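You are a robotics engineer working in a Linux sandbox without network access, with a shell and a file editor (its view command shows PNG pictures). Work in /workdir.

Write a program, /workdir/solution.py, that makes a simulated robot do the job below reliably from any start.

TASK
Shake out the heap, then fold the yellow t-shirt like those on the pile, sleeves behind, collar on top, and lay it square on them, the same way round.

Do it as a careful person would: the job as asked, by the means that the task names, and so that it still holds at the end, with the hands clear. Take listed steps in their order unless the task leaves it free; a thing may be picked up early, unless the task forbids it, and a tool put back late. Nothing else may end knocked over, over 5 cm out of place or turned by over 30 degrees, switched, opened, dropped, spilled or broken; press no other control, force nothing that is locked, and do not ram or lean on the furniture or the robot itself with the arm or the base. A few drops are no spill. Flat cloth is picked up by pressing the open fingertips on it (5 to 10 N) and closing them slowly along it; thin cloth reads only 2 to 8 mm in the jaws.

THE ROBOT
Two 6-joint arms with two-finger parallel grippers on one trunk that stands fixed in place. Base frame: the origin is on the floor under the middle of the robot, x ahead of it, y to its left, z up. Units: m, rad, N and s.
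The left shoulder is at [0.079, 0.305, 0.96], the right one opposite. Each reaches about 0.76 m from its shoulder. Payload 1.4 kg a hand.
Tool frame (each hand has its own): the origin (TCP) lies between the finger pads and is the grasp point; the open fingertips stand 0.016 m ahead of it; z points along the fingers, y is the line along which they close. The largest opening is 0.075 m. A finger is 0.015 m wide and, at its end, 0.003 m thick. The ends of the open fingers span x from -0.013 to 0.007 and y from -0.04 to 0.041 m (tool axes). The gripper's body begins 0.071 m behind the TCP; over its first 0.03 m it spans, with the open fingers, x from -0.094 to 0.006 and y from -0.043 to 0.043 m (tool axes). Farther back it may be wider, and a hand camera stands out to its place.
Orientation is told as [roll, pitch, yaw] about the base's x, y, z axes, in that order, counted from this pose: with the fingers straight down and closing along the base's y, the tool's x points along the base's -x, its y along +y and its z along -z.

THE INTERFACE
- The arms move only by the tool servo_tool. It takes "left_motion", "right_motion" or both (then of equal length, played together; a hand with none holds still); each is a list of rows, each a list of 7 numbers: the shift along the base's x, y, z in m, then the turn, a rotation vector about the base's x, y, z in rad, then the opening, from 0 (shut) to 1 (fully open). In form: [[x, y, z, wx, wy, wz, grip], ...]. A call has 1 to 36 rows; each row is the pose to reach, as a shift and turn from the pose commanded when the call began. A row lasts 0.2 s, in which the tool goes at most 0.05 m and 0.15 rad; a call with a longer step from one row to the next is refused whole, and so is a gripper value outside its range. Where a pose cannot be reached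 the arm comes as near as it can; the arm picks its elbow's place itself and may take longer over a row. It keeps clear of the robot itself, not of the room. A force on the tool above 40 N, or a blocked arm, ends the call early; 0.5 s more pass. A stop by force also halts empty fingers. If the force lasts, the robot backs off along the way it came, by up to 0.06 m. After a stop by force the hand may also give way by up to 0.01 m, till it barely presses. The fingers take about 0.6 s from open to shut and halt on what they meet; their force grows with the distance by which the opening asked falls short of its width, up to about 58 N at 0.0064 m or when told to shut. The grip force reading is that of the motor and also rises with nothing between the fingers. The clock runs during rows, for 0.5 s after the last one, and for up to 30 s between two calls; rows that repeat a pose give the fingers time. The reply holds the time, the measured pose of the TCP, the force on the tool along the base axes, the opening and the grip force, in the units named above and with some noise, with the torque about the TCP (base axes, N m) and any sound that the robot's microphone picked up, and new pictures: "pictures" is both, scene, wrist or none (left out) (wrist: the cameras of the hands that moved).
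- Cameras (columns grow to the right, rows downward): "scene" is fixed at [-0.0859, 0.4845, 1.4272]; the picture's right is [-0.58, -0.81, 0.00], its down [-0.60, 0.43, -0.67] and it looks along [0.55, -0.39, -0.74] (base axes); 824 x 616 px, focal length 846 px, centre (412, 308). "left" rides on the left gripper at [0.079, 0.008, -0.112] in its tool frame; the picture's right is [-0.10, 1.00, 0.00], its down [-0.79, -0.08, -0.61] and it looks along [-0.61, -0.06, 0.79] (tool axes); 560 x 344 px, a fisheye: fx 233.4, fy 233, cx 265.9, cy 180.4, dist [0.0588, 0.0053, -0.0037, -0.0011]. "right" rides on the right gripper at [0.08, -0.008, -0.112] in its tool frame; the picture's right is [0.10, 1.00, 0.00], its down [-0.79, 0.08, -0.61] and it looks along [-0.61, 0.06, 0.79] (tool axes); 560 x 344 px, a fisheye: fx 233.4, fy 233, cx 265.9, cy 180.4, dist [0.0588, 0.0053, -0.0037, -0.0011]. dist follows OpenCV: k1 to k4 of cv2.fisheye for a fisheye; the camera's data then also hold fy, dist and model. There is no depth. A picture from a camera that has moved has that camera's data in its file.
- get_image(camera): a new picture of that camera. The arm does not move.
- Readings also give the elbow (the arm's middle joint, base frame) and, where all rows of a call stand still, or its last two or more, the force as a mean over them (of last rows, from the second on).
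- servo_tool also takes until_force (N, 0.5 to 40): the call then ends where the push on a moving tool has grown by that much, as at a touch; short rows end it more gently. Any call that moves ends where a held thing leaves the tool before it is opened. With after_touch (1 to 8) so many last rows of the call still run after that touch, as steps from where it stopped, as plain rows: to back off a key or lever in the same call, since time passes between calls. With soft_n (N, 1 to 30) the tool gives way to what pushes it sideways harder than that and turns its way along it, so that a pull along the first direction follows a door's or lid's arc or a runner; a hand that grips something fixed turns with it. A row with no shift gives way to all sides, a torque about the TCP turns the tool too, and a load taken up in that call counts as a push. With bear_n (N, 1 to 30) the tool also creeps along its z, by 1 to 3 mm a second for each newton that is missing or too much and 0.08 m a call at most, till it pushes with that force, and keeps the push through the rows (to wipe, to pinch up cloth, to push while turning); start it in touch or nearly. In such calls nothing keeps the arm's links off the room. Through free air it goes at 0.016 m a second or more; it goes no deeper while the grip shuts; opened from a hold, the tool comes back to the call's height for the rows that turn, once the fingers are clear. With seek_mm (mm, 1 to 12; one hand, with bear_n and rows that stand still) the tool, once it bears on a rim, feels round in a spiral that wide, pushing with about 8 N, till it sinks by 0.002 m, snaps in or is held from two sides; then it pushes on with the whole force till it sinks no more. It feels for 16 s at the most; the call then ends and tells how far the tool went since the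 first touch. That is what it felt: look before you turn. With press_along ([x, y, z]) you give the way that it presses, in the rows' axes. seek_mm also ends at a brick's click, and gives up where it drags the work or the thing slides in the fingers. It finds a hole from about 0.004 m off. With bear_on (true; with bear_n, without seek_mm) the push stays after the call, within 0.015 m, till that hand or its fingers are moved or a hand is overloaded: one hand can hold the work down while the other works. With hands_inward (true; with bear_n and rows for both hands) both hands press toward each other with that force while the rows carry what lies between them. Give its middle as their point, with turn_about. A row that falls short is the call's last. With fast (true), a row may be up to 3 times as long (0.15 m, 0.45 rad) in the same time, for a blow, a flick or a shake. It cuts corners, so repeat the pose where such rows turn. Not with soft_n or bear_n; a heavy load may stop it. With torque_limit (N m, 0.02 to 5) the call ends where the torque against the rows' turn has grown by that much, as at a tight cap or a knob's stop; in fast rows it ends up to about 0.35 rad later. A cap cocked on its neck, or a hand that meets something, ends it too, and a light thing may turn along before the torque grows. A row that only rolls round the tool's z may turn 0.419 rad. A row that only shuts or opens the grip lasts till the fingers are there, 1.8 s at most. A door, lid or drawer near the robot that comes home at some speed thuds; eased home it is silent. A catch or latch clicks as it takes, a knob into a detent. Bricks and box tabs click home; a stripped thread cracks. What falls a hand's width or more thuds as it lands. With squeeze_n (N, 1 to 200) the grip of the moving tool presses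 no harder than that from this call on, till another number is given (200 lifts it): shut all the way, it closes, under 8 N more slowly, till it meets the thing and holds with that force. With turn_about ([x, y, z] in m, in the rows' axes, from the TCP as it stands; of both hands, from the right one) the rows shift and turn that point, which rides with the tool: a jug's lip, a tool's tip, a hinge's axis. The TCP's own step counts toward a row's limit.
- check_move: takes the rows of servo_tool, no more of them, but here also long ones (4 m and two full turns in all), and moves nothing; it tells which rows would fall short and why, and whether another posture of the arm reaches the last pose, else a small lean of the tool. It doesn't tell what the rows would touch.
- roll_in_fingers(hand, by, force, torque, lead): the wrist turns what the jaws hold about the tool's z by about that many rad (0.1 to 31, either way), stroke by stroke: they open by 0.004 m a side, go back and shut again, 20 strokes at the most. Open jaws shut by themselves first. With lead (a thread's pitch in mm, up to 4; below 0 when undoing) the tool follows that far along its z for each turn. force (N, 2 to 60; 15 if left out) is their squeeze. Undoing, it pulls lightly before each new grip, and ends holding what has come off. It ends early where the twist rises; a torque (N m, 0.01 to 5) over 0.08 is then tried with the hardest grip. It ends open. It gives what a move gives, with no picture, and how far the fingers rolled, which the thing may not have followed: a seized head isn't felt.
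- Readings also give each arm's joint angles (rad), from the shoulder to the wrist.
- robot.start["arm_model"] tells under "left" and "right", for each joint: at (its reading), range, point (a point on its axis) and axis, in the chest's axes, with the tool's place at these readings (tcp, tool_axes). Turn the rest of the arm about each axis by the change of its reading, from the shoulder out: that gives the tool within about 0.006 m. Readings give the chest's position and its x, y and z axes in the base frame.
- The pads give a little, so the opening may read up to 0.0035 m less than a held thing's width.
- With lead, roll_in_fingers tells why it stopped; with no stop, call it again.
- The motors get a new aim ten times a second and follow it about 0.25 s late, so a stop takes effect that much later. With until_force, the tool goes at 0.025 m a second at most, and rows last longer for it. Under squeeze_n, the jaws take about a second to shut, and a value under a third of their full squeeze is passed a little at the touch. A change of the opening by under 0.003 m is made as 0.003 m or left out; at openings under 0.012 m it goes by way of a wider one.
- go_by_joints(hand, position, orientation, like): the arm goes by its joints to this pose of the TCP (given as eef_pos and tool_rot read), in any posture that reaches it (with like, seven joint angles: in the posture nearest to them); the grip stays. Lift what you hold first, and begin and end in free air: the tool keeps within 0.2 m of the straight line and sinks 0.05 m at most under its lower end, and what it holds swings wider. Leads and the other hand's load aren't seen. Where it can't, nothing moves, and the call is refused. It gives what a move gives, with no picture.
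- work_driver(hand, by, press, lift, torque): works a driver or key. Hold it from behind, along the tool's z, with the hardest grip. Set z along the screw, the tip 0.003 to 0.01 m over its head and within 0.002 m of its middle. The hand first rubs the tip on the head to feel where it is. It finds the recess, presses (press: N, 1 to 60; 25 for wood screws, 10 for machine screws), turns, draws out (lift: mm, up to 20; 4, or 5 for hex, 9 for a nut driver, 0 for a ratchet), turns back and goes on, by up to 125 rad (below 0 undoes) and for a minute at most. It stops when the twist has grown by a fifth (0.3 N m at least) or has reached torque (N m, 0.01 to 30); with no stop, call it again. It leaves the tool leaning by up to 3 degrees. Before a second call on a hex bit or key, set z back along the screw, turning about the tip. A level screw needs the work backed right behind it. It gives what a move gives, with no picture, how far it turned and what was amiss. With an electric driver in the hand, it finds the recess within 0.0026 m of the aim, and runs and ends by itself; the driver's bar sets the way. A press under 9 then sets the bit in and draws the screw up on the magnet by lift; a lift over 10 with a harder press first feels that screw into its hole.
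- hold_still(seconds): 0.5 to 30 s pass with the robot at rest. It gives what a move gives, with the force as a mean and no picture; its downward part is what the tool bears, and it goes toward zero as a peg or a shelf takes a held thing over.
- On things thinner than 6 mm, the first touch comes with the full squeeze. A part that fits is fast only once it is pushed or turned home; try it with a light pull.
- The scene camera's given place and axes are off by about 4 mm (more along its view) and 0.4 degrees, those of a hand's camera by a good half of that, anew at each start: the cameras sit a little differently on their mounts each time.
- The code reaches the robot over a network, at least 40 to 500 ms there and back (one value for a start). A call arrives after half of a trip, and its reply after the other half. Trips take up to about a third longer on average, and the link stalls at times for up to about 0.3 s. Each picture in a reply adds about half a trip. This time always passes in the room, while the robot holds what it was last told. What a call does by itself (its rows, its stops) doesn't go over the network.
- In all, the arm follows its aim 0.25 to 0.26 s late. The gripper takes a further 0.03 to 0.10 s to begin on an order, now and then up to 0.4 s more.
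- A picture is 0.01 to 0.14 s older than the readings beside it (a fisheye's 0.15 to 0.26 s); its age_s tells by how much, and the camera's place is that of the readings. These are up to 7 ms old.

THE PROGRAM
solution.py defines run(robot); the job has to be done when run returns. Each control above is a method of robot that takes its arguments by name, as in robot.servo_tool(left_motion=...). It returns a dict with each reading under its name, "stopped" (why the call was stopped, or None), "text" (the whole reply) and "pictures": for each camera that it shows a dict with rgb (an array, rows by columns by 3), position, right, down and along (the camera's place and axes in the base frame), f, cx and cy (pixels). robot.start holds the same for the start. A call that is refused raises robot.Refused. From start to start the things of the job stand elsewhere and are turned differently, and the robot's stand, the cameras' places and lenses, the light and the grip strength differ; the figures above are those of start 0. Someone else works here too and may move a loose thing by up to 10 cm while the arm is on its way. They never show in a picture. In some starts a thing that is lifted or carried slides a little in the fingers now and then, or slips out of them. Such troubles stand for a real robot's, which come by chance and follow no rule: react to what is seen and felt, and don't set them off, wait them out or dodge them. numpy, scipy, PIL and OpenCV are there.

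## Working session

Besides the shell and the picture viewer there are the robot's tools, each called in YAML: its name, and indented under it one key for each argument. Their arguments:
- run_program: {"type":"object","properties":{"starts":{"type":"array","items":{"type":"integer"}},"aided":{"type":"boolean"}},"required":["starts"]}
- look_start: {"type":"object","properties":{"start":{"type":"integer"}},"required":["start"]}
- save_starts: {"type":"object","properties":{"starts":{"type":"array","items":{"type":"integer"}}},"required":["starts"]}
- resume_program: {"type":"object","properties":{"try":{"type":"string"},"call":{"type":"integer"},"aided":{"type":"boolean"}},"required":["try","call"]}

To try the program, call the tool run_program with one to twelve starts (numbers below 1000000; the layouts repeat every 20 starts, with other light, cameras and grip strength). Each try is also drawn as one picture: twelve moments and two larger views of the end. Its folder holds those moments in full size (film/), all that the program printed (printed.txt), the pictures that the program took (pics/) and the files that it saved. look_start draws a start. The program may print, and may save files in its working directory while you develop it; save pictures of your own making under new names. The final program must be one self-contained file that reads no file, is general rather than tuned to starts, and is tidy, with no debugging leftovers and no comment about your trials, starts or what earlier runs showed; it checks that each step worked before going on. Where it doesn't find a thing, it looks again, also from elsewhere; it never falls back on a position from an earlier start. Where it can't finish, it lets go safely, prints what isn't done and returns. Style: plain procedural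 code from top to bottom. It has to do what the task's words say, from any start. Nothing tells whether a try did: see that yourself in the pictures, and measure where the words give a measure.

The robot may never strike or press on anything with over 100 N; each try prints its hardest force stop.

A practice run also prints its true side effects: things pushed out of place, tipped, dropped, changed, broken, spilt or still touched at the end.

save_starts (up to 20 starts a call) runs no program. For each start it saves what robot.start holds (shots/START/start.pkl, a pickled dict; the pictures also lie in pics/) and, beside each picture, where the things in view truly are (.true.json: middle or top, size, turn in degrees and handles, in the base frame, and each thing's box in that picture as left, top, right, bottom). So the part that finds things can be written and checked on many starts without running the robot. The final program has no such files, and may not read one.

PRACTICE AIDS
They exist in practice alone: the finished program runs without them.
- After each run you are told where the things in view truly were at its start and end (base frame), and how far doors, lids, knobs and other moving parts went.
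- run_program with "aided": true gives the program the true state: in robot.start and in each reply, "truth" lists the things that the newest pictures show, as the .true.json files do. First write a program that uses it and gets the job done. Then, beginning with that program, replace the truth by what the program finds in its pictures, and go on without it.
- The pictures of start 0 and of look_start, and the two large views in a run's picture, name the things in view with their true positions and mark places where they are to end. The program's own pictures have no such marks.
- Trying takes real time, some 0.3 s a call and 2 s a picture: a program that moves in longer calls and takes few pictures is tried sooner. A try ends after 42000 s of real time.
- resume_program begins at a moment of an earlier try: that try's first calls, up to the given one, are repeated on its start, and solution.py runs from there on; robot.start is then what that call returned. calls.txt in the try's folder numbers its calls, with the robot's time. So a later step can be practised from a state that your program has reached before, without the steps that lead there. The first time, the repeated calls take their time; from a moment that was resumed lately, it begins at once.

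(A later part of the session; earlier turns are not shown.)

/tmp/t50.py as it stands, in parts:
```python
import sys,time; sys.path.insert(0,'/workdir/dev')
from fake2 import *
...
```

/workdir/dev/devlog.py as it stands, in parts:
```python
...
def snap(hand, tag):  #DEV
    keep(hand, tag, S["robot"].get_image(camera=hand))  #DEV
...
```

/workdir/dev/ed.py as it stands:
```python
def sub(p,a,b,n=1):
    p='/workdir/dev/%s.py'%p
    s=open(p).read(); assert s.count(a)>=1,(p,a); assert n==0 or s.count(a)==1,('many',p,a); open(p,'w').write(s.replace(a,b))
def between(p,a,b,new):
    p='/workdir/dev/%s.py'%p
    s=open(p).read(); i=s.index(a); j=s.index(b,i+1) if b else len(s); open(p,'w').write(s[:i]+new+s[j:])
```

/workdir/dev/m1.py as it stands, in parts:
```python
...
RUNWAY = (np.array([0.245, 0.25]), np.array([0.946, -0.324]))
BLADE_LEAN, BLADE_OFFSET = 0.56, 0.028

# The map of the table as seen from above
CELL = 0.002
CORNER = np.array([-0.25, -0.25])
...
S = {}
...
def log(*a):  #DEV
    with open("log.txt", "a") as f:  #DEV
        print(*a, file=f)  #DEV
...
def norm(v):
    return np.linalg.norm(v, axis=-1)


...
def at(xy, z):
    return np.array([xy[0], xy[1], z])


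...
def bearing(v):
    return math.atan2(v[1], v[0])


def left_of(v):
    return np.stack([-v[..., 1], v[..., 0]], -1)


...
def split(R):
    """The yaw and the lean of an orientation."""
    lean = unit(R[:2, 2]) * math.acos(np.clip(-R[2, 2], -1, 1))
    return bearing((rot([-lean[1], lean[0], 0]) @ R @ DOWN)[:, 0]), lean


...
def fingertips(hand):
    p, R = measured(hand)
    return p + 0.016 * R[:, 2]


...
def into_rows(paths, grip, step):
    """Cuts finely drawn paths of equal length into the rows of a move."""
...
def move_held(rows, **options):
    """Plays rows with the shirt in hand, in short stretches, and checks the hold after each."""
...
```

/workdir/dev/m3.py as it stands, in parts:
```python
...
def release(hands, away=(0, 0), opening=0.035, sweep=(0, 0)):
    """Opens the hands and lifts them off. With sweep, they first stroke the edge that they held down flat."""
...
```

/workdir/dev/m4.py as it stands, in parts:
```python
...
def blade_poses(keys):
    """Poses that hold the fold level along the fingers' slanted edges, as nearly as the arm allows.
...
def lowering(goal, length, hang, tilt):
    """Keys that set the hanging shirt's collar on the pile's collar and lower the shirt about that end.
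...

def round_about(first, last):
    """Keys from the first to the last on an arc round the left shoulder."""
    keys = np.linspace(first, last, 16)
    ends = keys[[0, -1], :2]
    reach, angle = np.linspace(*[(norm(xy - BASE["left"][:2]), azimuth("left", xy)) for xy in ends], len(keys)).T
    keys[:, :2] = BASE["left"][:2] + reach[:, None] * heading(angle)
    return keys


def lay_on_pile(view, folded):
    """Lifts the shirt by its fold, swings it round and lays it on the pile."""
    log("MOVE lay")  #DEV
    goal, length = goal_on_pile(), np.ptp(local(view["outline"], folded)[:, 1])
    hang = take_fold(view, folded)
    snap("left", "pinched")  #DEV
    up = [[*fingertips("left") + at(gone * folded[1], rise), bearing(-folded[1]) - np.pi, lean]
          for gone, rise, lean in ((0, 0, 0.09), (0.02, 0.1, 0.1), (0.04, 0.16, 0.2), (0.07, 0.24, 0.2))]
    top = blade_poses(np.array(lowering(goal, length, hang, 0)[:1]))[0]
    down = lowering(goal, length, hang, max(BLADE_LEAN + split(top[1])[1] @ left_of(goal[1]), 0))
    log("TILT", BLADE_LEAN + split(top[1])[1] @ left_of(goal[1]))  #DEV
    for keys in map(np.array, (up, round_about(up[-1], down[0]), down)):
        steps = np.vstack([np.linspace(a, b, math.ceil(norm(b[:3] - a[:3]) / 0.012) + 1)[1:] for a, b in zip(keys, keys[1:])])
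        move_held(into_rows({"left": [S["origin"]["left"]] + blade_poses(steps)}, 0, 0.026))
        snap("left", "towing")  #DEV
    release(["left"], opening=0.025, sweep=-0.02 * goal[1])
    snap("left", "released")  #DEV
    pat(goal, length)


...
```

```bash
cd /workdir/dev; cat > /tmp/e2.py <<'E'
import sys; sys.path.insert(0,'/workdir/dev')
from ed import *
between('m4','def round_about','def lay_on_pile','')
between('m4','    up = [[*fingertips("left") + at(gone','    release(["left"], opening=0.025, sweep=-0.02 * goal','''    up = [[*fingertips("left") + at(gone * folded[1], rise), bearing(-folded[1]) - np.pi, lean]
          for gone, rise, lean in ((0, 0, 0.09), (0.02, 0.1, 0.1), (0.04, 0.16, 0.1), (0.08, 0.22, 0.1))]
    top = blade_poses(np.array(lowering(goal, length, hang, 0)[:1]))[0]
    down = lowering(goal, length, hang, max(BLADE_LEAN + split(top[1])[1] @ left_of(goal[1]), 0))
    log("TILT", BLADE_LEAN + split(top[1])[1] @ left_of(goal[1]))  #DEV
    for keys in map(np.array, (up, [up[-1], *SWING[:2]], [*SWING[1:], down[0]], down)):
        steps = np.vstack([np.linspace(a, b, math.ceil(norm((b - a)[:4] / [0.012, 0.012, 0.012, 0.07])) + 1)[1:]
                           for a, b in zip(keys, keys[1:])])
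        move_held(into_rows({"left": [S["origin"]["left"]] + blade_poses(steps)}, 0, 0.026))
        snap("left", "towing"); snap("scene", "hang")  #DEV
''')
sub('m1','BLADE_LEAN, BLADE_OFFSET = 0.56, 0.028\n','''BLADE_LEAN, BLADE_OFFSET = 0.56, 0.028
SWING = ([0.3, 0.31, 0.962, -2.35, 0.0], [0.285, 0.335, 0.962, -1.4, 0.1], [0.3, 0.38, 0.968, -0.4, 0.3],
         [0.3, 0.52, 0.99, 0.2, 0.4])
''')
E
python3 /tmp/e2.py; cd /workdir; sed -i 's/np.array(tilts\[2\]\[::6\]) if len(tilts)>2 else ../np.array(tilts[2][::7]+tilts[3][::7]) if len(tilts)>3 else ""/' /tmp/t50.py; python3 /tmp/t50.py | sed 's/r 0.4.*op 0.070//'; grep -n "" runs/028_start40/calls.txt | sed -n '126,132p'; ls runs/041_start40
```

```text
0 47 start44  t 42 cpu 0.3 tilt top 0.03 [0.0, 0.36, 0.33, 0.01] [0.   0.01 0.01 0.18 0.35 0.33 0.27 0.07 0.05 0.03 0.03 0.03]
1 30 start49  t 43 cpu 0.3 tilt top 0.30 [-0.0, 0.36, 0.33, 0.21] [0.   0.01 0.02 0.22 0.36 0.33 0.27 0.07 0.05 0.04 0.08 0.17]
2 43 start50  t 43 cpu 0.3 tilt top 0.05 [0.0, 0.36, 0.33, 0.05] [0.02 0.01 0.02 0.22 0.36 0.33 0.27 0.07 0.05 0.03 0.04 0.06 0.05]
3 42 start55  t 44 cpu 0.3 tilt top 0.17 [0.02, 0.36, 0.33, 0.16] [0.   0.   0.01 0.18 0.35 0.33 0.27 0.07 0.05 0.03 0.06 0.12 0.18]
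4 68 start57  t 43 cpu 0.3 tilt top 0.00 [-0.0, 0.36, 0.33, 0.0] [ 0.    0.    0.02  0.18  0.35  0.33  0.27  0.07  0.05  0.03  0.02  0.   -0.  ]
5 33 start58  t 44 cpu 0.4 tilt top 0.34 [0.0, 0.36, 0.33, 0.29] [-0.    0.    0.01  0.18  0.35  0.33  0.27  0.07  0.05  0.03  0.11  0.21  0.28]
6 64 start59  t 44 cpu 0.3 tilt top 0.03 [-0.0, 0.36, 0.33, 0.01] [0.   0.   0.02 0.22 0.36 0.33 0.27 0.07 0.05 0.03 0.03 0.03 0.03 0.03]
7 32 start65  t 42 cpu 0.3 tilt top 0.17 [0.01, 0.36, 0.33, 0.18] [-0.    0.01  0.02  0.22  0.36  0.33  0.27  0.07  0.05  0.04  0.08  0.12]
8 18 start66  t 41 cpu 0.3 tilt top 0.36 [-0.0, 0.36, 0.33, 0.2] [0.   0.   0.02 0.18 0.35 0.33 0.27 0.07 0.05 0.03 0.14]
10 50 start67  t 43 cpu 0.3 tilt top 0.00 [0.0, 0.36, 0.33, 0.02] [ 0.    0.01  0.04  0.26  0.36  0.33  0.27  0.07  0.05  0.03  0.03  0.01 -0.  ]
11 46 start68  t 42 cpu 0.3 tilt top 0.00 [0.0, 0.36, 0.33, 0.02] [-0.    0.    0.01  0.14  0.34  0.33  0.27  0.07  0.05  0.03  0.01  0.  ]
12 39 start71  t 43 cpu 0.3 tilt top 0.30 [0.01, 0.36, 0.33, 0.21] [0.01 0.01 0.03 0.26 0.36 0.33 0.27 0.07 0.05 0.03 0.07 0.15 0.21]
13 37 start73  t 43 cpu 0.3 tilt top 0.17 [-0.0, 0.36, 0.33, 0.12] [0.   0.01 0.04 0.22 0.36 0.33 0.27 0.07 0.05 0.03 0.05 0.1 ]
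14 68 start76  t 44 cpu 0.3 tilt top 0.00 [-0.0, 0.36, 0.33, 0.01] [ 0.    0.    0.02  0.22  0.36  0.33  0.27  0.07  0.05  0.03  0.03  0.   -0.   -0.  ]
15 63 start79  t 43 cpu 0.3 tilt top -0.00 [0.0, 0.36, 0.33, 0.02] [0.01 0.01 0.05 0.3  0.35 0.33 0.27 0.07 0.05 0.03 0.03 0.   0.   0.  ]
16 50 start79  t 43 cpu 0.3 tilt top 0.02 [-0.0, 0.36, 0.33, 0.01] [0.   0.   0.02 0.22 0.36 0.33 0.27 0.07 0.05 0.03 0.01 0.03 0.02]
17 67 start82  t 46 cpu 0.7 tilt top -0.00 [0.0, 0.36, 0.33, -0.0] [0.   0.01 0.01 0.14 0.34 0.33 0.27 0.07 0.05 0.03 0.   0.02 0.  ]
18 58 start44  t 44 cpu 0.3 tilt top 0.05 [0.0, 0.36, 0.33, 0.02] [0.   0.01 0.01 0.18 0.35 0.33 0.27 0.07 0.05 0.03 0.01 0.03 0.04 0.05]
19 15 start49  t 41 cpu 0.3 tilt top 0.25 [-0.0, 0.36, 0.33, 0.18] [0.   0.01 0.02 0.22 0.36 0.33 0.27 0.07 0.05 0.04 0.12]
126:126 289.6 s get_image
127:127 292.9 s servo_tool
128:128 293.0 s get_image
129:129 297.5 s servo_tool
130:130 297.6 s get_image
131:131 304.0 s servo_tool
132:132 304.1 s get_image
calls.txt
film
film.png
log.txt
pics
printed.txt
shot_001_297_left_flipped.pkl
shot_002_303_left_hover.pkl
shot_003_307_left_pinched.pkl
shot_004_311_left_hover.pkl
shot_005_315_left_pinched.pkl
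shot_006_323_left_flipped.pkl
shot_007_329_left_hover.pkl
shot_008_332_left_pinched.pkl
shot_009_334_left_towing.pkl
shot_010_334_scene_hang.pkl
shot_011_344_left_flipped.pkl
shot_012_350_left_hover.pkl
shot_013_353_left_pinched.pkl
shot_014_355_left_towing.pkl
shot_015_355_scene_hang.pkl
shot_016_365_left_flipped.pkl
shot_017_370_left_hover.pkl
shot_018_374_left_pinched.pkl
shot_019_376_left_towing.pkl
shot_020_376_scene_hang.pkl
shot_021_385_left_flipped.pkl
solution.py
```

```bash
cd /workdir; wc -l dev/m1.py dev/m2.py dev/devlog.py dev/m3.py dev/m4.py; cat dev/m1.py
```

```text
  387 dev/m1.py
  276 dev/m2.py
   19 dev/devlog.py
  178 dev/m3.py
  470 dev/m4.py
 1330 total
"""Shakes out the yellow t-shirt, folds it and lays it on the pile.

The shirt is lifted, shaken and laid out until it lies flat on its front. Both sides are folded
onto its back and the hem onto the shoulders. It is then turned over, turned round and lifted
onto the pile.
"""
import itertools
import math
import pickle  #DEV
import time  #DEV

import cv2
import numpy as np
from scipy.ndimage import gaussian_filter1d, maximum_filter1d
from scipy.spatial.transform import Rotation
np.set_printoptions(precision=3, suppress=True, linewidth=200)  #DEV

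# The robot
HANDS = ("left", "right")
BASE = {"left": np.array([0.06, 0.3, 0.96]), "right": np.array([0.06, -0.3, 0.96])}
LOW = np.array([-2.5, -1.5, 0.06, -1.51, -1.5, -2.03])
HIGH = np.array([2.5, 2.03, 3.03, 1.51, 1.5, 2.03])
UP = np.array([0.0, 0.0, 1.0])
DOWN = np.diag([-1.0, 1.0, -1.0])
TOOL = np.array([0.044, 0.0, 0.1663])
WIDEST = 0.075
BEAM = (np.array([-0.166, -0.435, 0.8]), np.array([0.166, 0.435, 0.86]))
SHELL = np.array([[x, side * y, z, radius] for side in (1, -1) for x, y, z, radius in (
    (0.005, 0.02, 0.01, 0.002), (0.004, 0.03, -0.043, 0.005), (-0.039, 0.018, -0.034, 0.015), (0.091, 0, -0.119, 0.01),
    (-0.004, 0.035, -0.065, 0.01), (-0.076, 0.025, -0.067, 0.023), (-0.049, 0, -0.144, 0.026))])
TIPS = np.array([[0.007, 0, 0.016], [-0.013, 0, 0.016]])
HULL = np.array([[x, y, -0.071] for x in (-0.094, 0.006) for y in (-0.055, 0, 0.055)]
                + [[x, y, -0.035] for x in (-0.045, 0.007) for y in (-0.05, 0, 0.05)]
                + [[x, y, z] for x in (0.062, 0.1) for y in (-0.022, 0.022) for z in (-0.095, -0.13)])
FINGER = np.array([[0.008, -0.001, 0.018], [0.008, 0.005, 0.018], [-0.014, -0.001, 0.018], [-0.014, 0.005, 0.018],
                   [0.008, -0.001, -0.065], [0.008, 0.03, -0.045], [0.008, 0.03, -0.065], [-0.07, -0.001, -0.05],
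                   [-0.07, 0.03, -0.05]])
PALM = np.array([[x, y, z] for x in (0.008, -0.02, -0.09) for y in (-0.046, 0.046) for z in (-0.06, -0.085)])
LOOKOUT = np.array([-0.12, -0.04, 1.02, 1.38, -0.07, -1.88])
CLOSING = ((0.5, 0.25), (0.75, 0.5), (0.9, 0.75), (1, 1), (1, 1))
LEANS = sorted(itertools.product(np.arange(-2, 2, 0.08), repeat=2), key=np.linalg.norm)[:1400]

# The table and the shirts
TABLE_Z = 0.74
WALL = (np.array([0.7071, -0.7071]), 0.575)
PILE_Z = 0.782
SHIRT_WIDTH, SHIRT_LENGTH = 0.31, 0.425
FOLDED_WIDTH, FOLDED_LENGTH = 0.189, 0.229
PILE_EDGES = np.array([0.0925, 0.0925, 0.115, 0.108])
PRINT_OFFSET = 0.035
HEM_PLACE, TIPS_PLACE = np.array([0.276, 0.296]), np.array([0.6, 0.21])
RUNWAY = (np.array([0.245, 0.25]), np.array([0.946, -0.324]))
BLADE_LEAN, BLADE_OFFSET = 0.56, 0.028
SWING = ([0.3, 0.31, 0.962, -2.35, 0.0], [0.285, 0.335, 0.962, -1.4, 0.1], [0.3, 0.38, 0.968, -0.4, 0.3],
         [0.3, 0.52, 0.99, 0.2, 0.4])

# The map of the table as seen from above
CELL = 0.002
CORNER = np.array([-0.25, -0.25])
GRID = np.stack(np.meshgrid(np.arange(-0.25, 0.95, CELL), np.arange(-0.25, 1.1, CELL)), -1)

TIME_LIMIT = 680

S = {}


class Trouble(Exception):
    """A step did not work."""


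def log(*a):  #DEV
    with open("log.txt", "a") as f:  #DEV
        print(*a, file=f)  #DEV
#DEV
#DEV
# ---------------------------------------------------------------- geometry

def rot(v):
    return cv2.Rodrigues(np.asarray(v, float))[0]


def rotvec(R):
    return Rotation.from_matrix(R).as_rotvec()


def norm(v):
    return np.linalg.norm(v, axis=-1)


def unit(v):
    return np.asarray(v, float) / (norm(v) + 1e-12)


def wrap(a):
    return (a + np.pi) % (2 * np.pi) - np.pi


def at(xy, z):
    return np.array([xy[0], xy[1], z])


def heading(a):
    return np.stack([np.cos(a), np.sin(a)], -1)


def bearing(v):
    return math.atan2(v[1], v[0])


def left_of(v):
    return np.stack([-v[..., 1], v[..., 0]], -1)


def local(points, frame):
    """A frame is an origin and a direction; gives how far the points lie to its left and along it."""
    return (points - frame[0]) @ np.array([left_of(frame[1]), frame[1]]).T


def world(points, frame):
    return frame[0] + np.asarray(points) @ np.array([left_of(frame[1]), frame[1]])


def off_pile(points, pile):
    """How far the points lie outside of the pile's edges."""
    return norm(np.maximum(np.abs(local(points, pile)) - [FOLDED_WIDTH / 2, FOLDED_LENGTH / 2], 0))


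def ground(xy):
    return PILE_Z + 0.012 if S["pile"] and off_pile(xy, S["pile"]) < 0.01 else TABLE_Z


# ---------------------------------------------------------------- the arms

def forward(hand, q):
    out = at(heading(q[0]), 0)
    a = q[1] + q[2] + q[3]
    upper, fore, last, across = (math.sin(b) * out + math.cos(b) * UP
                                 for b in (q[1], q[1] + q[2] - 0.24, a, a + np.pi / 2))
    wrist = BASE[hand] + 0.02 * out + 0.264 * upper + 0.2522 * fore + 0.074 * last
    R = np.column_stack([across, np.cross(UP, out), last]) @ rot([-q[4], 0, 0]) @ rot([0, 0, q[5]])
    return wrist + R @ TOOL, R


def inverse(hand, p, R):
    """The joint angles for a pose, whatever their ranges."""
    w = p - R @ TOOL - BASE[hand]
    az = bearing(w)
    out, side = at(heading(az), 0), at(heading(az + np.pi / 2), 0)
    a = math.atan2(R[:, 2] @ out, R[2, 2])
    if a < -0.6:
        a += 2 * np.pi
    across = math.cos(a) * out - math.sin(a) * UP
    r, h = w @ out - 0.02 - 0.074 * math.sin(a), w[2] - 0.074 * math.cos(a)
    c = min(1, max(-1, (r * r + h * h - 0.264 ** 2 - 0.2522 ** 2) / (2 * 0.264 * 0.2522)))
    bend = math.acos(c)
    first = math.atan2(r, h) - math.atan2(0.2522 * math.sin(bend), 0.264 + 0.2522 * c)
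    return np.array([az, first, bend + 0.24, a - first - bend - 0.24, math.asin(min(1, max(-1, R[:, 2] @ side))),
                     math.atan2(-(across @ R[:, 1]), across @ R[:, 0])])


def azimuth(hand, p):
    return bearing(p[:2] - BASE[hand][:2])


def posed(yaw, lean):
    """The tool turned by yaw, its fingers leaning toward the level vector lean by its length."""
    return rot([lean[1], -lean[0], 0]) @ rot(yaw * UP) @ DOWN


def split(R):
    """The yaw and the lean of an orientation."""
    lean = unit(R[:2, 2]) * math.acos(np.clip(-R[2, 2], -1, 1))
    return bearing((rot([-lean[1], lean[0], 0]) @ R @ DOWN)[:, 0]), lean


def room(p, R):
    """How far the gripper stays from the beam, the shoulders and the wall."""
    x, y, z = balls = (p + SHELL[:, :3] @ R.T).T
    to_beam = norm(np.maximum(np.maximum(BEAM[0] - balls.T, balls.T - BEAM[1]), 0))
    to_shoulder = norm(np.column_stack([x, np.abs(y), np.maximum(z - 0.02, 0.96)]) - BASE["left"]) - 0.065
    return (np.min([to_beam, to_shoulder, WALL[1] - WALL[0] @ [x, y]], 0) - SHELL[:, 3]).min()


def allowed(hand, p, R, floor=TABLE_Z, slack=0.0):
    """Whether the arm reaches the pose with the gripper clear of the table, the wall and the robot."""
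    q = inverse(hand, p, R)
    return (q[2] > 0.55 + 14 * slack and np.all(q > LOW + slack) and np.all(q < HIGH - slack)
            and p[2] + (HULL @ R[2]).min() > floor + 0.012 and room(p, R) > 0.008 + 0.4 * slack)


def clearance(poses):
    """About how much room is left between the two arms."""
    parts = []
    for hand, (p, R) in poses.items():
        q = inverse(hand, p, R)
        elbow = BASE[hand] + at((0.02 + 0.264 * math.sin(q[1])) * heading(q[0]), 0.264 * math.cos(q[1]))
        joints = [BASE[hand], elbow, p - R @ TOOL, p + R @ [-0.044, 0, -0.09]]
        links = np.vstack([np.linspace(a, b, 10) for a, b in zip(joints, joints[1:])])
        parts.append((np.vstack([links, p + HULL @ R.T]), np.r_[[0.035] * len(links), [0] * len(HULL)]))
    (a, thick_a), (b, thick_b) = parts
    return (norm(a[:, None] - b) - thick_a[:, None] - thick_b).min()


def pose_at(hand, p, yaw, lean=(0, 0), slack=0.01):
    """A pose at p, or else just above it, with the yaw and the lean nearest to those wished."""
    az = azimuth(hand, p)
    yaw = az + np.clip(wrap(yaw - az), -1.8, 1.8)
    for rise in np.arange(0, 0.1, 0.015):
        for extra in LEANS:
            R = posed(yaw, np.add(lean, extra))
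            if allowed(hand, p + rise * UP, R, slack=slack):
                return p + rise * UP, R
    raise Trouble("a place is out of reach")


def turned_yaw(hand, p, turn):
    """The yaw at p for a hand that turns by so much on its way there, as far as its wrist allows."""
    here, R = measured(hand)
    roll = wrap(split(R)[0] - azimuth(hand, here)) + turn + azimuth(hand, here) - azimuth(hand, p)
    return azimuth(hand, p) + np.clip(roll, -1.8, 1.8)


def lifted(hand, pose, rise):
    return pose_at(hand, pose[0] + rise * UP, *split(pose[1]))


def stance(hand, edge, way, bite, lean=(0, 0), roll=0.0, dip=0.09):
    """How to stand on the cloth with one fingertip bite inside its edge and the other one outside; or None.

    Gives place, orientation, closing direction and opening. The outer finger dips a little lower, so that
    it scoops the cloth toward the inner one. Where the edge is too far away the bite goes deeper.
    """
    best = None
    for depth in bite + np.array([0, 0.012, 0.025, 0.04]):
        spot, opening = edge + depth * way, min(depth + 0.018, WIDEST)
        az = azimuth(hand, spot)
        for off, flip in itertools.product(sorted(np.arange(-1.4, 1.41, 0.1), key=abs), (0, np.pi)):
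            axis = heading(bearing(way) + off)
            yaw = az + wrap(bearing(axis) + np.pi / 2 + flip - az)
            wish = heading(yaw) @ lean
            for tilt in sorted(np.arange(-0.77, 0.78, 0.07), key=lambda t: abs(t - wish)):
                cost = (abs(off) + 0.6 * abs(tilt - wish) + 3 * max(abs(tilt) - 0.57, 0) + 0.15 * abs(yaw - az - roll)
                        + 25 * (depth - bite) + 600 * (depth - bite) ** 2)
                if best and cost >= best[0]:
                    continue
                R = rot(dip * np.cross(at(axis, 0), UP)) @ posed(yaw, tilt * heading(yaw))
                tips = TIPS @ R.T
                lowest = np.average(tips, 0, np.exp(-(tips[:, 2] - tips[:, 2].min()) / 0.004))
                p = at(spot - opening / 2 * axis - lowest[:2], ground(spot) - tips[:, 2].min())
                if (allowed(hand, p, R, slack=0.02) and allowed(hand, p + 0.04 * UP, R)
                        and allowed(hand, p + at(opening / 2 * axis, -0.015), R, floor=0, slack=0.01)):
                    best = (cost, p, R, axis, opening)
                    break
    return best and best[1:]


def measured(hand):
    reply = S["reply"]
    return np.array(reply[hand + "_eef_pos"]), Rotation.from_euler("xyz", reply[hand + "_tool_rot"]).as_matrix() @ DOWN


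def fingertips(hand):
    p, R = measured(hand)
    return p + 0.016 * R[:, 2]


def holds(hand, least=0.0005):
    return S["grip"][hand] == 0 and least < S["reply"][hand + "_opening"] < 0.035


def play(paths, rest=0, pressing=False, **options):
    """paths: hand -> rows of place, orientation and grip. So many rows of rest follow.

    A move counts from where the hand stands, or from its last command if it is pressing on something.
    """
    count = max(map(len, paths.values())) + rest
    paths = {h: [(*S["origin"][h], None)] + rows + rows[-1:] * (count - len(rows)) for h, rows in paths.items()}
    for i in range(0, count, 36):
        motions, goals = {}, {h: rows[i:i + 37][-1] for h, rows in paths.items()}
        for h, rows in paths.items():
            p0, R0, _ = rows[i]
            motions[h + "_motion"] = [[*map(float, p - p0), *map(float, rotvec(R @ R0.T)), float(g)]
                                      for p, R, g in rows[i + 1:i + 37]]
        t0 = time.time()  #DEV
        try:
            S["reply"] = S["robot"].servo_tool(**motions, **options)
        except S["robot"].Refused as refusal:
            raise Trouble(f"a move was refused: {refusal}")
        for h, (p, R, g) in goals.items():  #DEV
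            r, m = S["reply"], measured(h)  #DEV
            log("  t=%.1f (%.0fs)" % (r["t"], time.time() - t0), h, "to", p, "y%.1f" % split(R)[0], np.round(split(R)[1], 1), "err", m[0] - p, rotvec(m[1] @ R.T), "F", r[h + "_force"], "open", r[h + "_opening"], r["stopped"] or "", [v for k, v in r.items() if k.startswith(h + " hand")] or "", r.get("sound", ""))  #DEV
        for h, (p, R, grip) in goals.items():
            S["grip"][h], S["origin"][h] = grip, measured(h)
        if S["reply"]["stopped"]:
            raise Trouble(f"a move was stopped: {S['reply']['stopped']}")
        if any(norm(measured(h)[0] - p) > 0.045 or norm(rotvec(measured(h)[1] @ R.T)) > 0.3 for h, (p, R, _) in goals.items()):
            raise Trouble("an arm fell short of its goal")
        if pressing:
            S["origin"].update({h: goal[:2] for h, goal in goals.items()})


def line(a, b, grip, step=0.04, least=1):
    turn = rotvec(b[1] @ a[1].T)
    n = max(least, math.ceil(norm(b[0] - a[0]) / step), math.ceil(norm(turn) / 0.13))
    return [(a[0] + (b[0] - a[0]) * k / n, rot(turn * k / n) @ a[1], grip) for k in range(1, n + 1)]


def into_rows(paths, grip, step):
    """Cuts finely drawn paths of equal length into the rows of a move."""
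    costs = [[max(norm(b[0] - a[0]) / step, norm(rotvec(b[1] @ a[1].T)) / 0.14, 1e-6) for a, b in zip(path, path[1:])]
             for path in paths.values()]
    clock = np.concatenate([[0], np.cumsum(np.max(costs, 0))])
    marks = np.interp(np.linspace(0, clock[-1], math.ceil(clock[-1]) + 1)[1:], clock, np.arange(len(clock)))
    rows = {h: [] for h in paths}
    for (h, path), mark in itertools.product(paths.items(), marks):
        i = min(int(mark), len(path) - 2)
        (p, R), (p1, R1) = path[i:i + 2]
        rows[h].append((p + (p1 - p) * (mark - i), rot(rotvec(R1 @ R.T) * (mark - i)) @ R, grip))
    return rows


def swing(hand, goal, grip):
    """Rows that take an empty hand to the goal by its joints, by a higher way if it would come near the beam."""
    ends = [S["origin"][hand], goal]
    for rise in (0, 0.06, 0.12):
        keys = [ends[0], *(lifted(hand, pose, rise) for pose in ends if rise and pose[0][2] < 0.9), goal]
        joints = [inverse(hand, *pose) for pose in keys]
        path = [forward(hand, q) for a, b in zip(joints, joints[1:]) for q in np.linspace(a, b, 25)[1:]][:-1]
        if min(room(*pose) for pose in path) > min(0.005, *(room(*pose) - 0.003 for pose in ends)):
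            break
    return into_rows({hand: [ends[0]] + path + [goal]}, grip, 0.047)[hand]


def in_turns(rows):
    """Holds one of two arms back for a while, if they would come too near each other on their ways."""
    def least(paths):
        return min(clearance({h: path[min(i, len(path) - 1)][:2] for h, path in paths.items()})
                   for i in range(max(map(len, paths.values()))))

    if len(rows) < 2:
        return rows
    options = [{**rows, h: [(*S["origin"][h], S["grip"][h])] * wait + rows[h]}
               for h, wait in (("right", 0), ("right", 8), ("left", 8), ("right", 16))]
    return max(options, key=lambda paths: round(min(least(paths), 0.07), 2))


def carry_path(hand, points, R_end, counts):
    """Poses through the points that lean outward as far as the arm needs."""
    p0, R0 = S["origin"][hand]
    (yaw0, lean0), (yaw1, lean1) = split(R0), split(R_end)
    yaw0 = azimuth(hand, p0) + wrap(yaw0 - azimuth(hand, p0))
    yaw1 = azimuth(hand, points[-1]) + wrap(yaw1 - azimuth(hand, points[-1]))
    legs = [np.linspace(a, b, n + 1)[1:] for a, b, n in zip([p0] + points, points, counts)]
    places = np.vstack([p0] + legs)
    outward = np.array([azimuth(hand, p) for p in places])
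    yaws = np.clip(np.linspace(yaw0, yaw1, len(places)), outward - 1.9, outward + 1.9)
    leans = np.linspace(lean0, lean1, len(places))
    needs = [0]
    for p, yaw, lean, out in zip(places[1:], yaws[1:], leans[1:], heading(outward[1:])):
        fitting = (e + 0.03 * (e > 0) for e in np.arange(0, 2.1, 0.04) if allowed(hand, p, posed(yaw, lean + e * out)))
        needs.append(next(fitting, needs[-1]))
    gone = np.concatenate([[0], np.cumsum(norm(np.diff(places, axis=0)))])
    path = [(p0, R0)]
    for p, yaw, lean, out, need, s in list(zip(places, yaws, leans, heading(outward), needs, gone))[1:]:
        early = min(np.max(needs - 3 * np.abs(gone - s)), 6 * s, 6 * (gone[-1] - s))
        R = posed(yaw, lean + max(early, need) * out)
        path.append((p, R if allowed(hand, p, R) else posed(yaw, lean + need * out)))
    return path


def move_held(rows, **options):
    """Plays rows with the shirt in hand, in short stretches, and checks the hold after each."""
    count = max(map(len, rows.values()))
    for part in np.array_split(range(count), math.ceil(count / 10)):
        play({h: path[max(part[0] - 1, 0):part[-1] + 1] for h, path in rows.items()}, **options)
        if not all(map(holds, rows)):
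            raise Trouble("the shirt slipped out of the fingers")


def carry(plans, step=0.047):
    """plans: hand -> (places on the way, last pose). The hands pass their places together."""
    points = {h: [*via, end[0]] for h, (via, end) in plans.items()}
    legs = np.max([norm(np.diff([S["origin"][h][0]] + points[h], axis=0)) for h in plans], 0)
    counts = np.maximum(np.ceil(legs / 0.012).astype(int), 2)
    move_held(into_rows({h: carry_path(h, points[h], end[1], counts) for h, (_, end) in plans.items()}, 0, step))
```

```bash
cd /workdir; cat dev/m2.py; cat dev/devlog.py
```

```text
# ---------------------------------------------------------------- seeing

def cells(xy):
    return (np.asarray(xy) - CORNER) / CELL


def disc(radius):
    size = 2 * round(radius / CELL) + 1
    return cv2.getStructuringElement(cv2.MORPH_ELLIPSE, (size, size))


def grown(mask, radius):
    return cv2.dilate(mask.astype(np.uint8), disc(radius)) > 0


def sample(image, points):
    where = cells(points).astype(np.float32)
    return cv2.remap(image.astype(np.float32), where[..., 0], where[..., 1], cv2.INTER_LINEAR)


def project(cam, points, widest=1.08):
    x, y, z = np.moveaxis((points - cam["position"]) @ cam["axes"], -1, 0)
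    r = np.hypot(x, y) + 1e-9
    a = np.arctan2(r, z)
    bent = np.where(a < widest, a * np.polyval([*cam["dist"][::-1], 1], a * a), 50) / r
    return np.stack([cam["cx"] + cam["f"] * bent * x, cam["cy"] + cam["fy"] * bent * y], -1)


def picture(hand, tag=""):
    """A new picture from the hand's camera, with the gripper blacked out."""
    reply = S["robot"].get_image(camera=hand)
    keep(hand, tag, reply)  #DEV
    cam = dict(reply["pictures"][hand])
    p, R = measured(hand)
    cam.update(rgb=np.maximum(cam["rgb"], 1), position=np.array(cam["position"]), tcp=p,
               axes=np.column_stack([cam["right"], cam["down"], cam["along"]]))
    finger = FINGER + [0, S["reply"][hand + "_opening"] / 2, 0]
    for part in (finger, finger * [1, -1, 1], PALM):
        cv2.fillConvexPoly(cam["rgb"], cv2.convexHull(np.int32(project(cam, p + part @ R.T, 3))), (0, 0, 0))
    return cam


def from_above(cam, z, turn=(0, 0, 0)):
    """The picture as a map, if all lay at the height z and the hand were off by turn (camera axes)."""
    points = (np.dstack([GRID, np.full(GRID.shape[:2], z)]) - cam["tcp"]) @ rot(cam["axes"] @ turn) + cam["tcp"]
    pixels = project(cam, points).astype(np.float32)
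    top = cv2.remap(cam["rgb"], pixels[..., 0], pixels[..., 1], cv2.INTER_LINEAR)
    return top * ~grown(top.max(-1) == 0, CELL)[..., None]


def colours(top):
    """Masks of the yellow cloth, the bare wood, the blue print and pale things."""
    rgb = cv2.GaussianBlur(top.astype(np.float32), (0, 0), 0.8) + 4
    red, green = np.log(rgb[..., 0] / rgb[..., 1]), np.log(rgb[..., 1] / rgb[..., 2])
    score = green - 2 * red
    lit = (rgb.max(-1) > 28) & (top.max(-1) > 0)
    warm = lit & (red > 0.14) & (green > 0.18) & (score < 0.15)
    cast, warmth = -0.15, 0.7
    if warm.sum() > 500:
        cast, warmth = np.clip(np.median(score[warm]), -0.35, 0.05), np.median((red + green)[warm])
    sure = lit & (score > cast + 0.45) & (green > 0.6)
    margin, dimmest = 0.35, 0
    if sure.sum() > 100:
        margin, dimmest = np.clip(0.36 * (np.median(score[sure]) - cast), 0.22, 0.45), 0.36 * np.median(rgb[sure, 0])
    yellow = lit & (score > cast + margin) & (green > 0.42) & (red > -0.1) & (rgb[..., 0] > dimmest)
    blue = lit & (red < -0.2) & (green < 0.25) & (rgb[..., 1] > 50)
    pale = lit & ~blue & (red + green < warmth - 0.33) & (rgb[..., 1] > 70)
    return dict(yellow=yellow, blue=blue, pale=pale, wood=lit & ~yellow & ~pale & (red > 0.14) & (green > 0.18))


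def largest(mask):
    """The outline of the mask's largest patch, and the patch with its holes filled."""
    mask = cv2.morphologyEx(mask.astype(np.uint8), cv2.MORPH_OPEN, disc(0.003))
    found = cv2.findContours(mask, cv2.RETR_EXTERNAL, cv2.CHAIN_APPROX_NONE)[0]
    if not found:
        return np.zeros((0, 2)), mask > 0
    best = max(found, key=cv2.contourArea)
    return best[:, 0] * CELL + CORNER, cv2.drawContours(np.zeros_like(mask), [best], -1, 1, -1) > 0


def read_view(cams, z):
    """A map from pictures of the lookout posture, with the shirt's patch and outline."""
    turn = np.linalg.solve(S["weight"], S["evidence"])
    top = from_above(cams[0], z, turn)
    for cam in cams[1:]:
        top = np.where(top.any(-1, keepdims=True), top, from_above(cam, z, turn))
    view = dict(colours(top), cam=cams[0], z=z, turn=turn, unseen=~top.any(-1), light=top[..., :2].mean(-1))
    view["top"] = top  #DEV
    patch = largest(view["yellow"])[1]
    view["outline"], view["patch"] = largest(view["yellow"] | (view["blue"] & grown(patch, 0.02)))
    return view


def shift_of(view, cam, xy, reach):
    """How far the cloth round xy lies in a close picture from where the view has it, and how well the two agree."""
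    close = colours(from_above(cam, view["z"]))
    steps = np.arange(-0.11, 0.111, CELL)
    wider = np.arange(-0.11 - reach, 0.111 + reach, CELL)
    window, area = (np.stack(np.meshgrid(s, s), -1) for s in (steps, wider))
    votes = sample(close["yellow"] | close["blue"], xy + window) - sample(close["wood"], xy + window)
    votes *= np.exp(-0.5 * (norm(window) / 0.05) ** 2).astype(np.float32)
    fit = cv2.matchTemplate(2 * sample(view["patch"], xy + area) - 1, votes, cv2.TM_CCORR)
    shifts = window[0, 0] - area[:fit.shape[0], :fit.shape[1]]
    best = np.unravel_index(np.argmax(fit - 200 * (norm(shifts) / reach) ** 2), fit.shape)
    return shifts[best], fit[best] / (np.abs(votes).sum() + 1)


def learn(view, xy, shift, doubt):
    """Refines the estimate of how far the hand is really turned in the lookout posture."""
    cam, point = view["cam"], at(xy, view["z"])
    ray = point - cam["position"]
    moves = np.cross(cam["axes"].T, point - cam["tcp"])
    J = (moves - np.outer(moves[:, 2] / ray[2], ray))[:, :2].T
    S["weight"] = S["weight"] + J.T @ J / doubt ** 2
    S["evidence"] = S["evidence"] + J.T @ (shift + J @ view["turn"]) / doubt ** 2


def share(mask, frame, across, along):
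    """The part of a rectangle in the frame that the mask covers."""
    return sample(mask, world(np.stack(np.meshgrid(np.linspace(*across, 40), np.linspace(*along, 40)), -1), frame)).mean()


def find_tips(view):
    """The corners and ends of the cloth, sharpest first: place, the way into the cloth, and bluntness."""
    outline, kernel = view["outline"], disc(0.035).astype(np.float32)
    blunt = sample(cv2.filter2D(view["patch"].astype(np.float32), -1, kernel / kernel.sum()), outline[None])[0]
    cloth = GRID[view["patch"]]
    tips = []
    for i in np.argsort(blunt):
        near = norm(outline - outline[i]) < 0.025
        if (blunt[i] < 0.42 or not tips) and blunt[i] <= blunt[near].min() and all(norm(outline[i] - t[0]) > 0.02 for t in tips):
            tips.append((outline[i], unit(cloth[norm(cloth - outline[i]) < 0.05].mean(0) - outline[i]), blunt[i]))
    return tips


def stitches(view, frame, across):
    """How plainly a dark line of stitches runs along the edge on which the frame stands."""
    strip = world(np.stack(np.meshgrid(np.linspace(*across, 80), np.arange(-0.03, 0.08, 0.001)), -1), frame)
    edge = gaussian_filter1d((1 - sample(view["patch"], strip)[:59]).sum(0), 3).round().astype(int)
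    light = np.log(5 + np.take_along_axis(sample(view["light"], strip), edge + np.arange(8, 29)[:, None], 0))
    dark = maximum_filter1d((light[:-8] + light[8:]) / 2 - light[4:-4], 3, axis=0)[1:-1]
    return np.quantile(dark, 0.2, axis=1).max()


def find_hem(view, tips, expected):
    """The frame on the middle of the hem that points into the shirt, and the hem's width; or None.

    A doubtful hem counts if it lies at an expected place.
    """
    best, patch = (1.0, None), view["patch"]
    for (right, _, blunt_right), (left, _, blunt_left) in itertools.permutations(tips, 2):
        half = norm(left - right) / 2
        if not 0.115 < half < 0.18:
            continue
        frame = ((left + right) / 2, -left_of(unit(left - right)))
        middle = (0.03 - half, half - 0.03)
        body = share(patch, frame, middle, (0.025, 0.13)) - share(patch, frame, (-half, half), (-0.06, -0.02))
        if body < 0.85:
            continue
        straight = share(patch, frame, middle, (0.003, 0.015)) - share(patch, frame, middle, (-0.015, -0.003))
        flank = min(share(patch, frame, (s * (half - 0.035), s * (half - 0.015)), (0.02, 0.16))
                    - share(patch, frame, (s * (half + 0.015), s * (half + 0.035)), (0.02, 0.16)) for s in (1, -1))
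        score = (body + 0.3 * straight + 0.4 * flank - 2.5 * abs(2 * half - SHIRT_WIDTH) - max(blunt_left, blunt_right)
                 + 11 * np.clip(stitches(view, frame, middle), 0, 0.05) + 0.4 * any(norm(frame[0] - xy) < 0.06 for xy in expected))
        if score > 0.8: log("   hem?", right, left, "score %.2f body %.2f straight %.2f flank %.2f width %.3f seam %.3f" % (score, body, straight, flank, 2 * half, stitches(view, frame, middle)))  #DEV
        if score > best[0]:
            best = (score, (frame, 2 * half))
    return best[1]


def square_up(view, frame, sides):
    """Fits the frame to the hem and to the given sides of the shirt."""
    for window in (0.04, 0.025, 0.015):
        u, w = local(view["outline"], frame).T
        rows, gaps = [[1, 0, 0], [0, 1, 0], [0, 0, 0.5]], [0, 0, 0]
        for i in np.flatnonzero((np.abs(u) < 0.08 + 0.02 * len(sides)) & (np.abs(w) < window)):
            rows.append([0, 1, -u[i]])
            gaps.append(w[i])
        for side in sides:
            for i in np.flatnonzero((np.abs(u - side * SHIRT_WIDTH / 2) < window) & (w > 0.03) & (w < 0.21)):
                rows.append([1, 0, w[i]])
                gaps.append(u[i] - side * SHIRT_WIDTH / 2)
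        across, along, turn = np.linalg.lstsq(np.array(rows), np.array(gaps), rcond=None)[0]
        frame = (world([across, along], frame), heading(bearing(frame[1]) + turn))
    return frame


def follow(before, frame, view, side):
    """Finds a frame of an earlier view again, by the part of the outline that a fold on this side leaves alone."""
    def window(margin):
        return np.stack(np.meshgrid(np.arange(-140 - margin, 141 + margin), np.arange(-135 - margin, 136 + margin)), -1) * CELL

    centre = np.array([0, SHIRT_LENGTH / 2])
    middle = (world(centre, frame), frame[1])
    rim = grown(before["patch"], 0.02) & grown(~before["patch"], 0.02)
    votes = sample((2.0 * before["patch"] - 1) * rim, world(window(0), middle)) * (side * window(0)[..., 0] < 0.06)
    best = (0.6, None)
    for way in heading(bearing(frame[1]) + np.radians(np.arange(-15, 15.1, 1))):
        fit = cv2.matchTemplate(2 * sample(view["patch"], world(window(55), (middle[0], way))) - 1, votes, cv2.TM_CCORR)
        row, column = np.unravel_index(fit.argmax(), fit.shape)
        if fit.max() / np.abs(votes).sum() > best[0]:
            origin = world((np.array([column, row]) - 55) * CELL - centre, (middle[0], way))
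            best = (fit.max() / np.abs(votes).sum(), (origin, way))
    log("FOLLOW", best)  #DEV
    if not best[1]:
        raise Trouble("the shirt has lost its shape")
    return best[1]


def outermost(view, frame, side, along):
    """The point of the outline that lies farthest out on one side, within a stretch of the frame."""
    u, w = local(view["outline"], frame).T
    inside = (w > along[0]) & (w < along[1])
    if not inside.any():
        raise Trouble("the shirt is not where it lay")
    far = np.max(side * u[inside])
    return np.array([side * far, np.median(w[inside & (side * u > far - 0.005)])])


def ends_at(view, frame, across):
    """Where the cloth begins and ends along the frame, on a line parallel to it."""
    u, w = local(view["outline"], frame).T
    w = w[np.abs(u - across) < 0.008]
    if not len(w):
        raise Trouble("the shirt is not where it lay")
    return w.min(), w.max()


def reaches(view, frame):
    """How far a folded shirt reaches to the frame's left, right, front and back: along most of each edge, and at the most."""
    places, found = local(view["outline"], frame), []
    for (axis, half), side in itertools.product(((0, 0.09), (1, 0.07)), (1, -1)):
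        out, along = side * places[:, axis], places[:, 1 - axis]
        profile = [out[np.abs(along - t) < 0.005].max(initial=0) for t in np.linspace(-half, half, 15)]
        found.append((np.median(profile), out.max()))
    return np.transpose(found)


def print_of(view, cloth):
    """The middle and the area of the blue print that lies on the given cloth."""
    count, labels, stats, middles = cv2.connectedComponentsWithStats(view["blue"].astype(np.uint8))
    for i in 1 + np.argsort(-stats[1:, cv2.CC_STAT_AREA])[:6]:
        blob = labels == i
        if cloth[grown(blob, 0.016) & ~grown(blob, 0.008)].mean() > 0.6:
            return middles[i] * CELL + CORNER, stats[i, cv2.CC_STAT_AREA] * CELL ** 2
    return None, 0.0


def fit_folded(votes, guesses, reach):
    """The frame, near one of the guesses, of the folded shirt's rectangle that takes in the most votes."""
    steps = np.arange(-0.13 - reach, 0.13 + reach, CELL)
    window = np.stack(np.meshgrid(steps, steps), -1)
    size = tuple(2 * round(s / 2 / CELL) + 1 for s in (FOLDED_WIDTH, FOLDED_LENGTH))
    best = None
    for guess in guesses:
        score = cv2.GaussianBlur(cv2.blur(sample(votes, world(window, guess)), size), (0, 0), 3)
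        score -= 0.01 * (norm(window) / reach) ** 2 + (norm(window) > reach)
        i = np.unravel_index(score.argmax(), score.shape)
        if best is None or score[i] > best[0]:
            best = (score[i], (world(window[i], guess), guess[1]))
    return best


def find_folded(view, colour, collars=np.arange(0, 6.28, 0.1)):
    """The frame on the middle of a folded shirt of that colour that points to its collar; or None."""
    spot, area = print_of(view, view[colour])
    if area < 0.001:
        return None
    votes = (view[colour] | view["blue"]) * 1.0 - view["wood"]
    _, frame = fit_folded(votes, [(spot + PRINT_OFFSET * way, way) for way in heading(collars)], 0.02)
    ways = heading(bearing(frame[1]) + np.radians(np.arange(-6, 6.1, 0.5)))
    score, frame = fit_folded(votes, [(frame[0], way) for way in ways], 0.03)
    log("FOLDED", colour, frame, "score %.2f print" % score, local(spot, frame), area)  #DEV
    return frame if score > 0.55 else None


def keep(hand, tag, r):  #DEV
    for t in r.get("truth") or []:  #DEV
        if t["name"].startswith("yellow"): S["truth"] = t  #DEV
        if "white" in t["name"]: S["true pile"] = t  #DEV
    S["n"] = S.get("n", 0) + 1  #DEV
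    r = {**S["reply"], **r}  #DEV
    d = dict(hand=hand, cam=r["pictures"][hand], truth=r.get("truth"), tag=tag, t=r["t"], eps=np.linalg.solve(S["weight"], S["evidence"]), weight=S["weight"], evidence=S["evidence"], pile=S.get("true pile"), frame=S.get("frame"))  #DEV
    if hand != "scene": d.update(pose=measured(hand), q=r[hand + "_joint angles"], opening=r[hand + "_opening"])  #DEV
    pickle.dump(d, open("shot_%03d_%03d_%s_%s.pkl" % (S["n"], int(r["t"]), hand, tag), "wb"))  #DEV
    t = S.get("truth", {})  #DEV
    for u in r.get("truth") or []:  #DEV
        if "folded" in u["name"] and tag != "hover": log("   ", u["name"], u["centre"], u["yaw"], u["tilt"])  #DEV
    if tag not in ("hover", "shut"): log("SNAP", S["n"], tag, hand, t.get("own_corners"), t.get("neck"), t.get("lies_open"), t.get("top_z"))  #DEV
#DEV
#DEV
def snap(hand, tag):  #DEV
    keep(hand, tag, S["robot"].get_image(camera=hand))  #DEV
#DEV
#DEV
```

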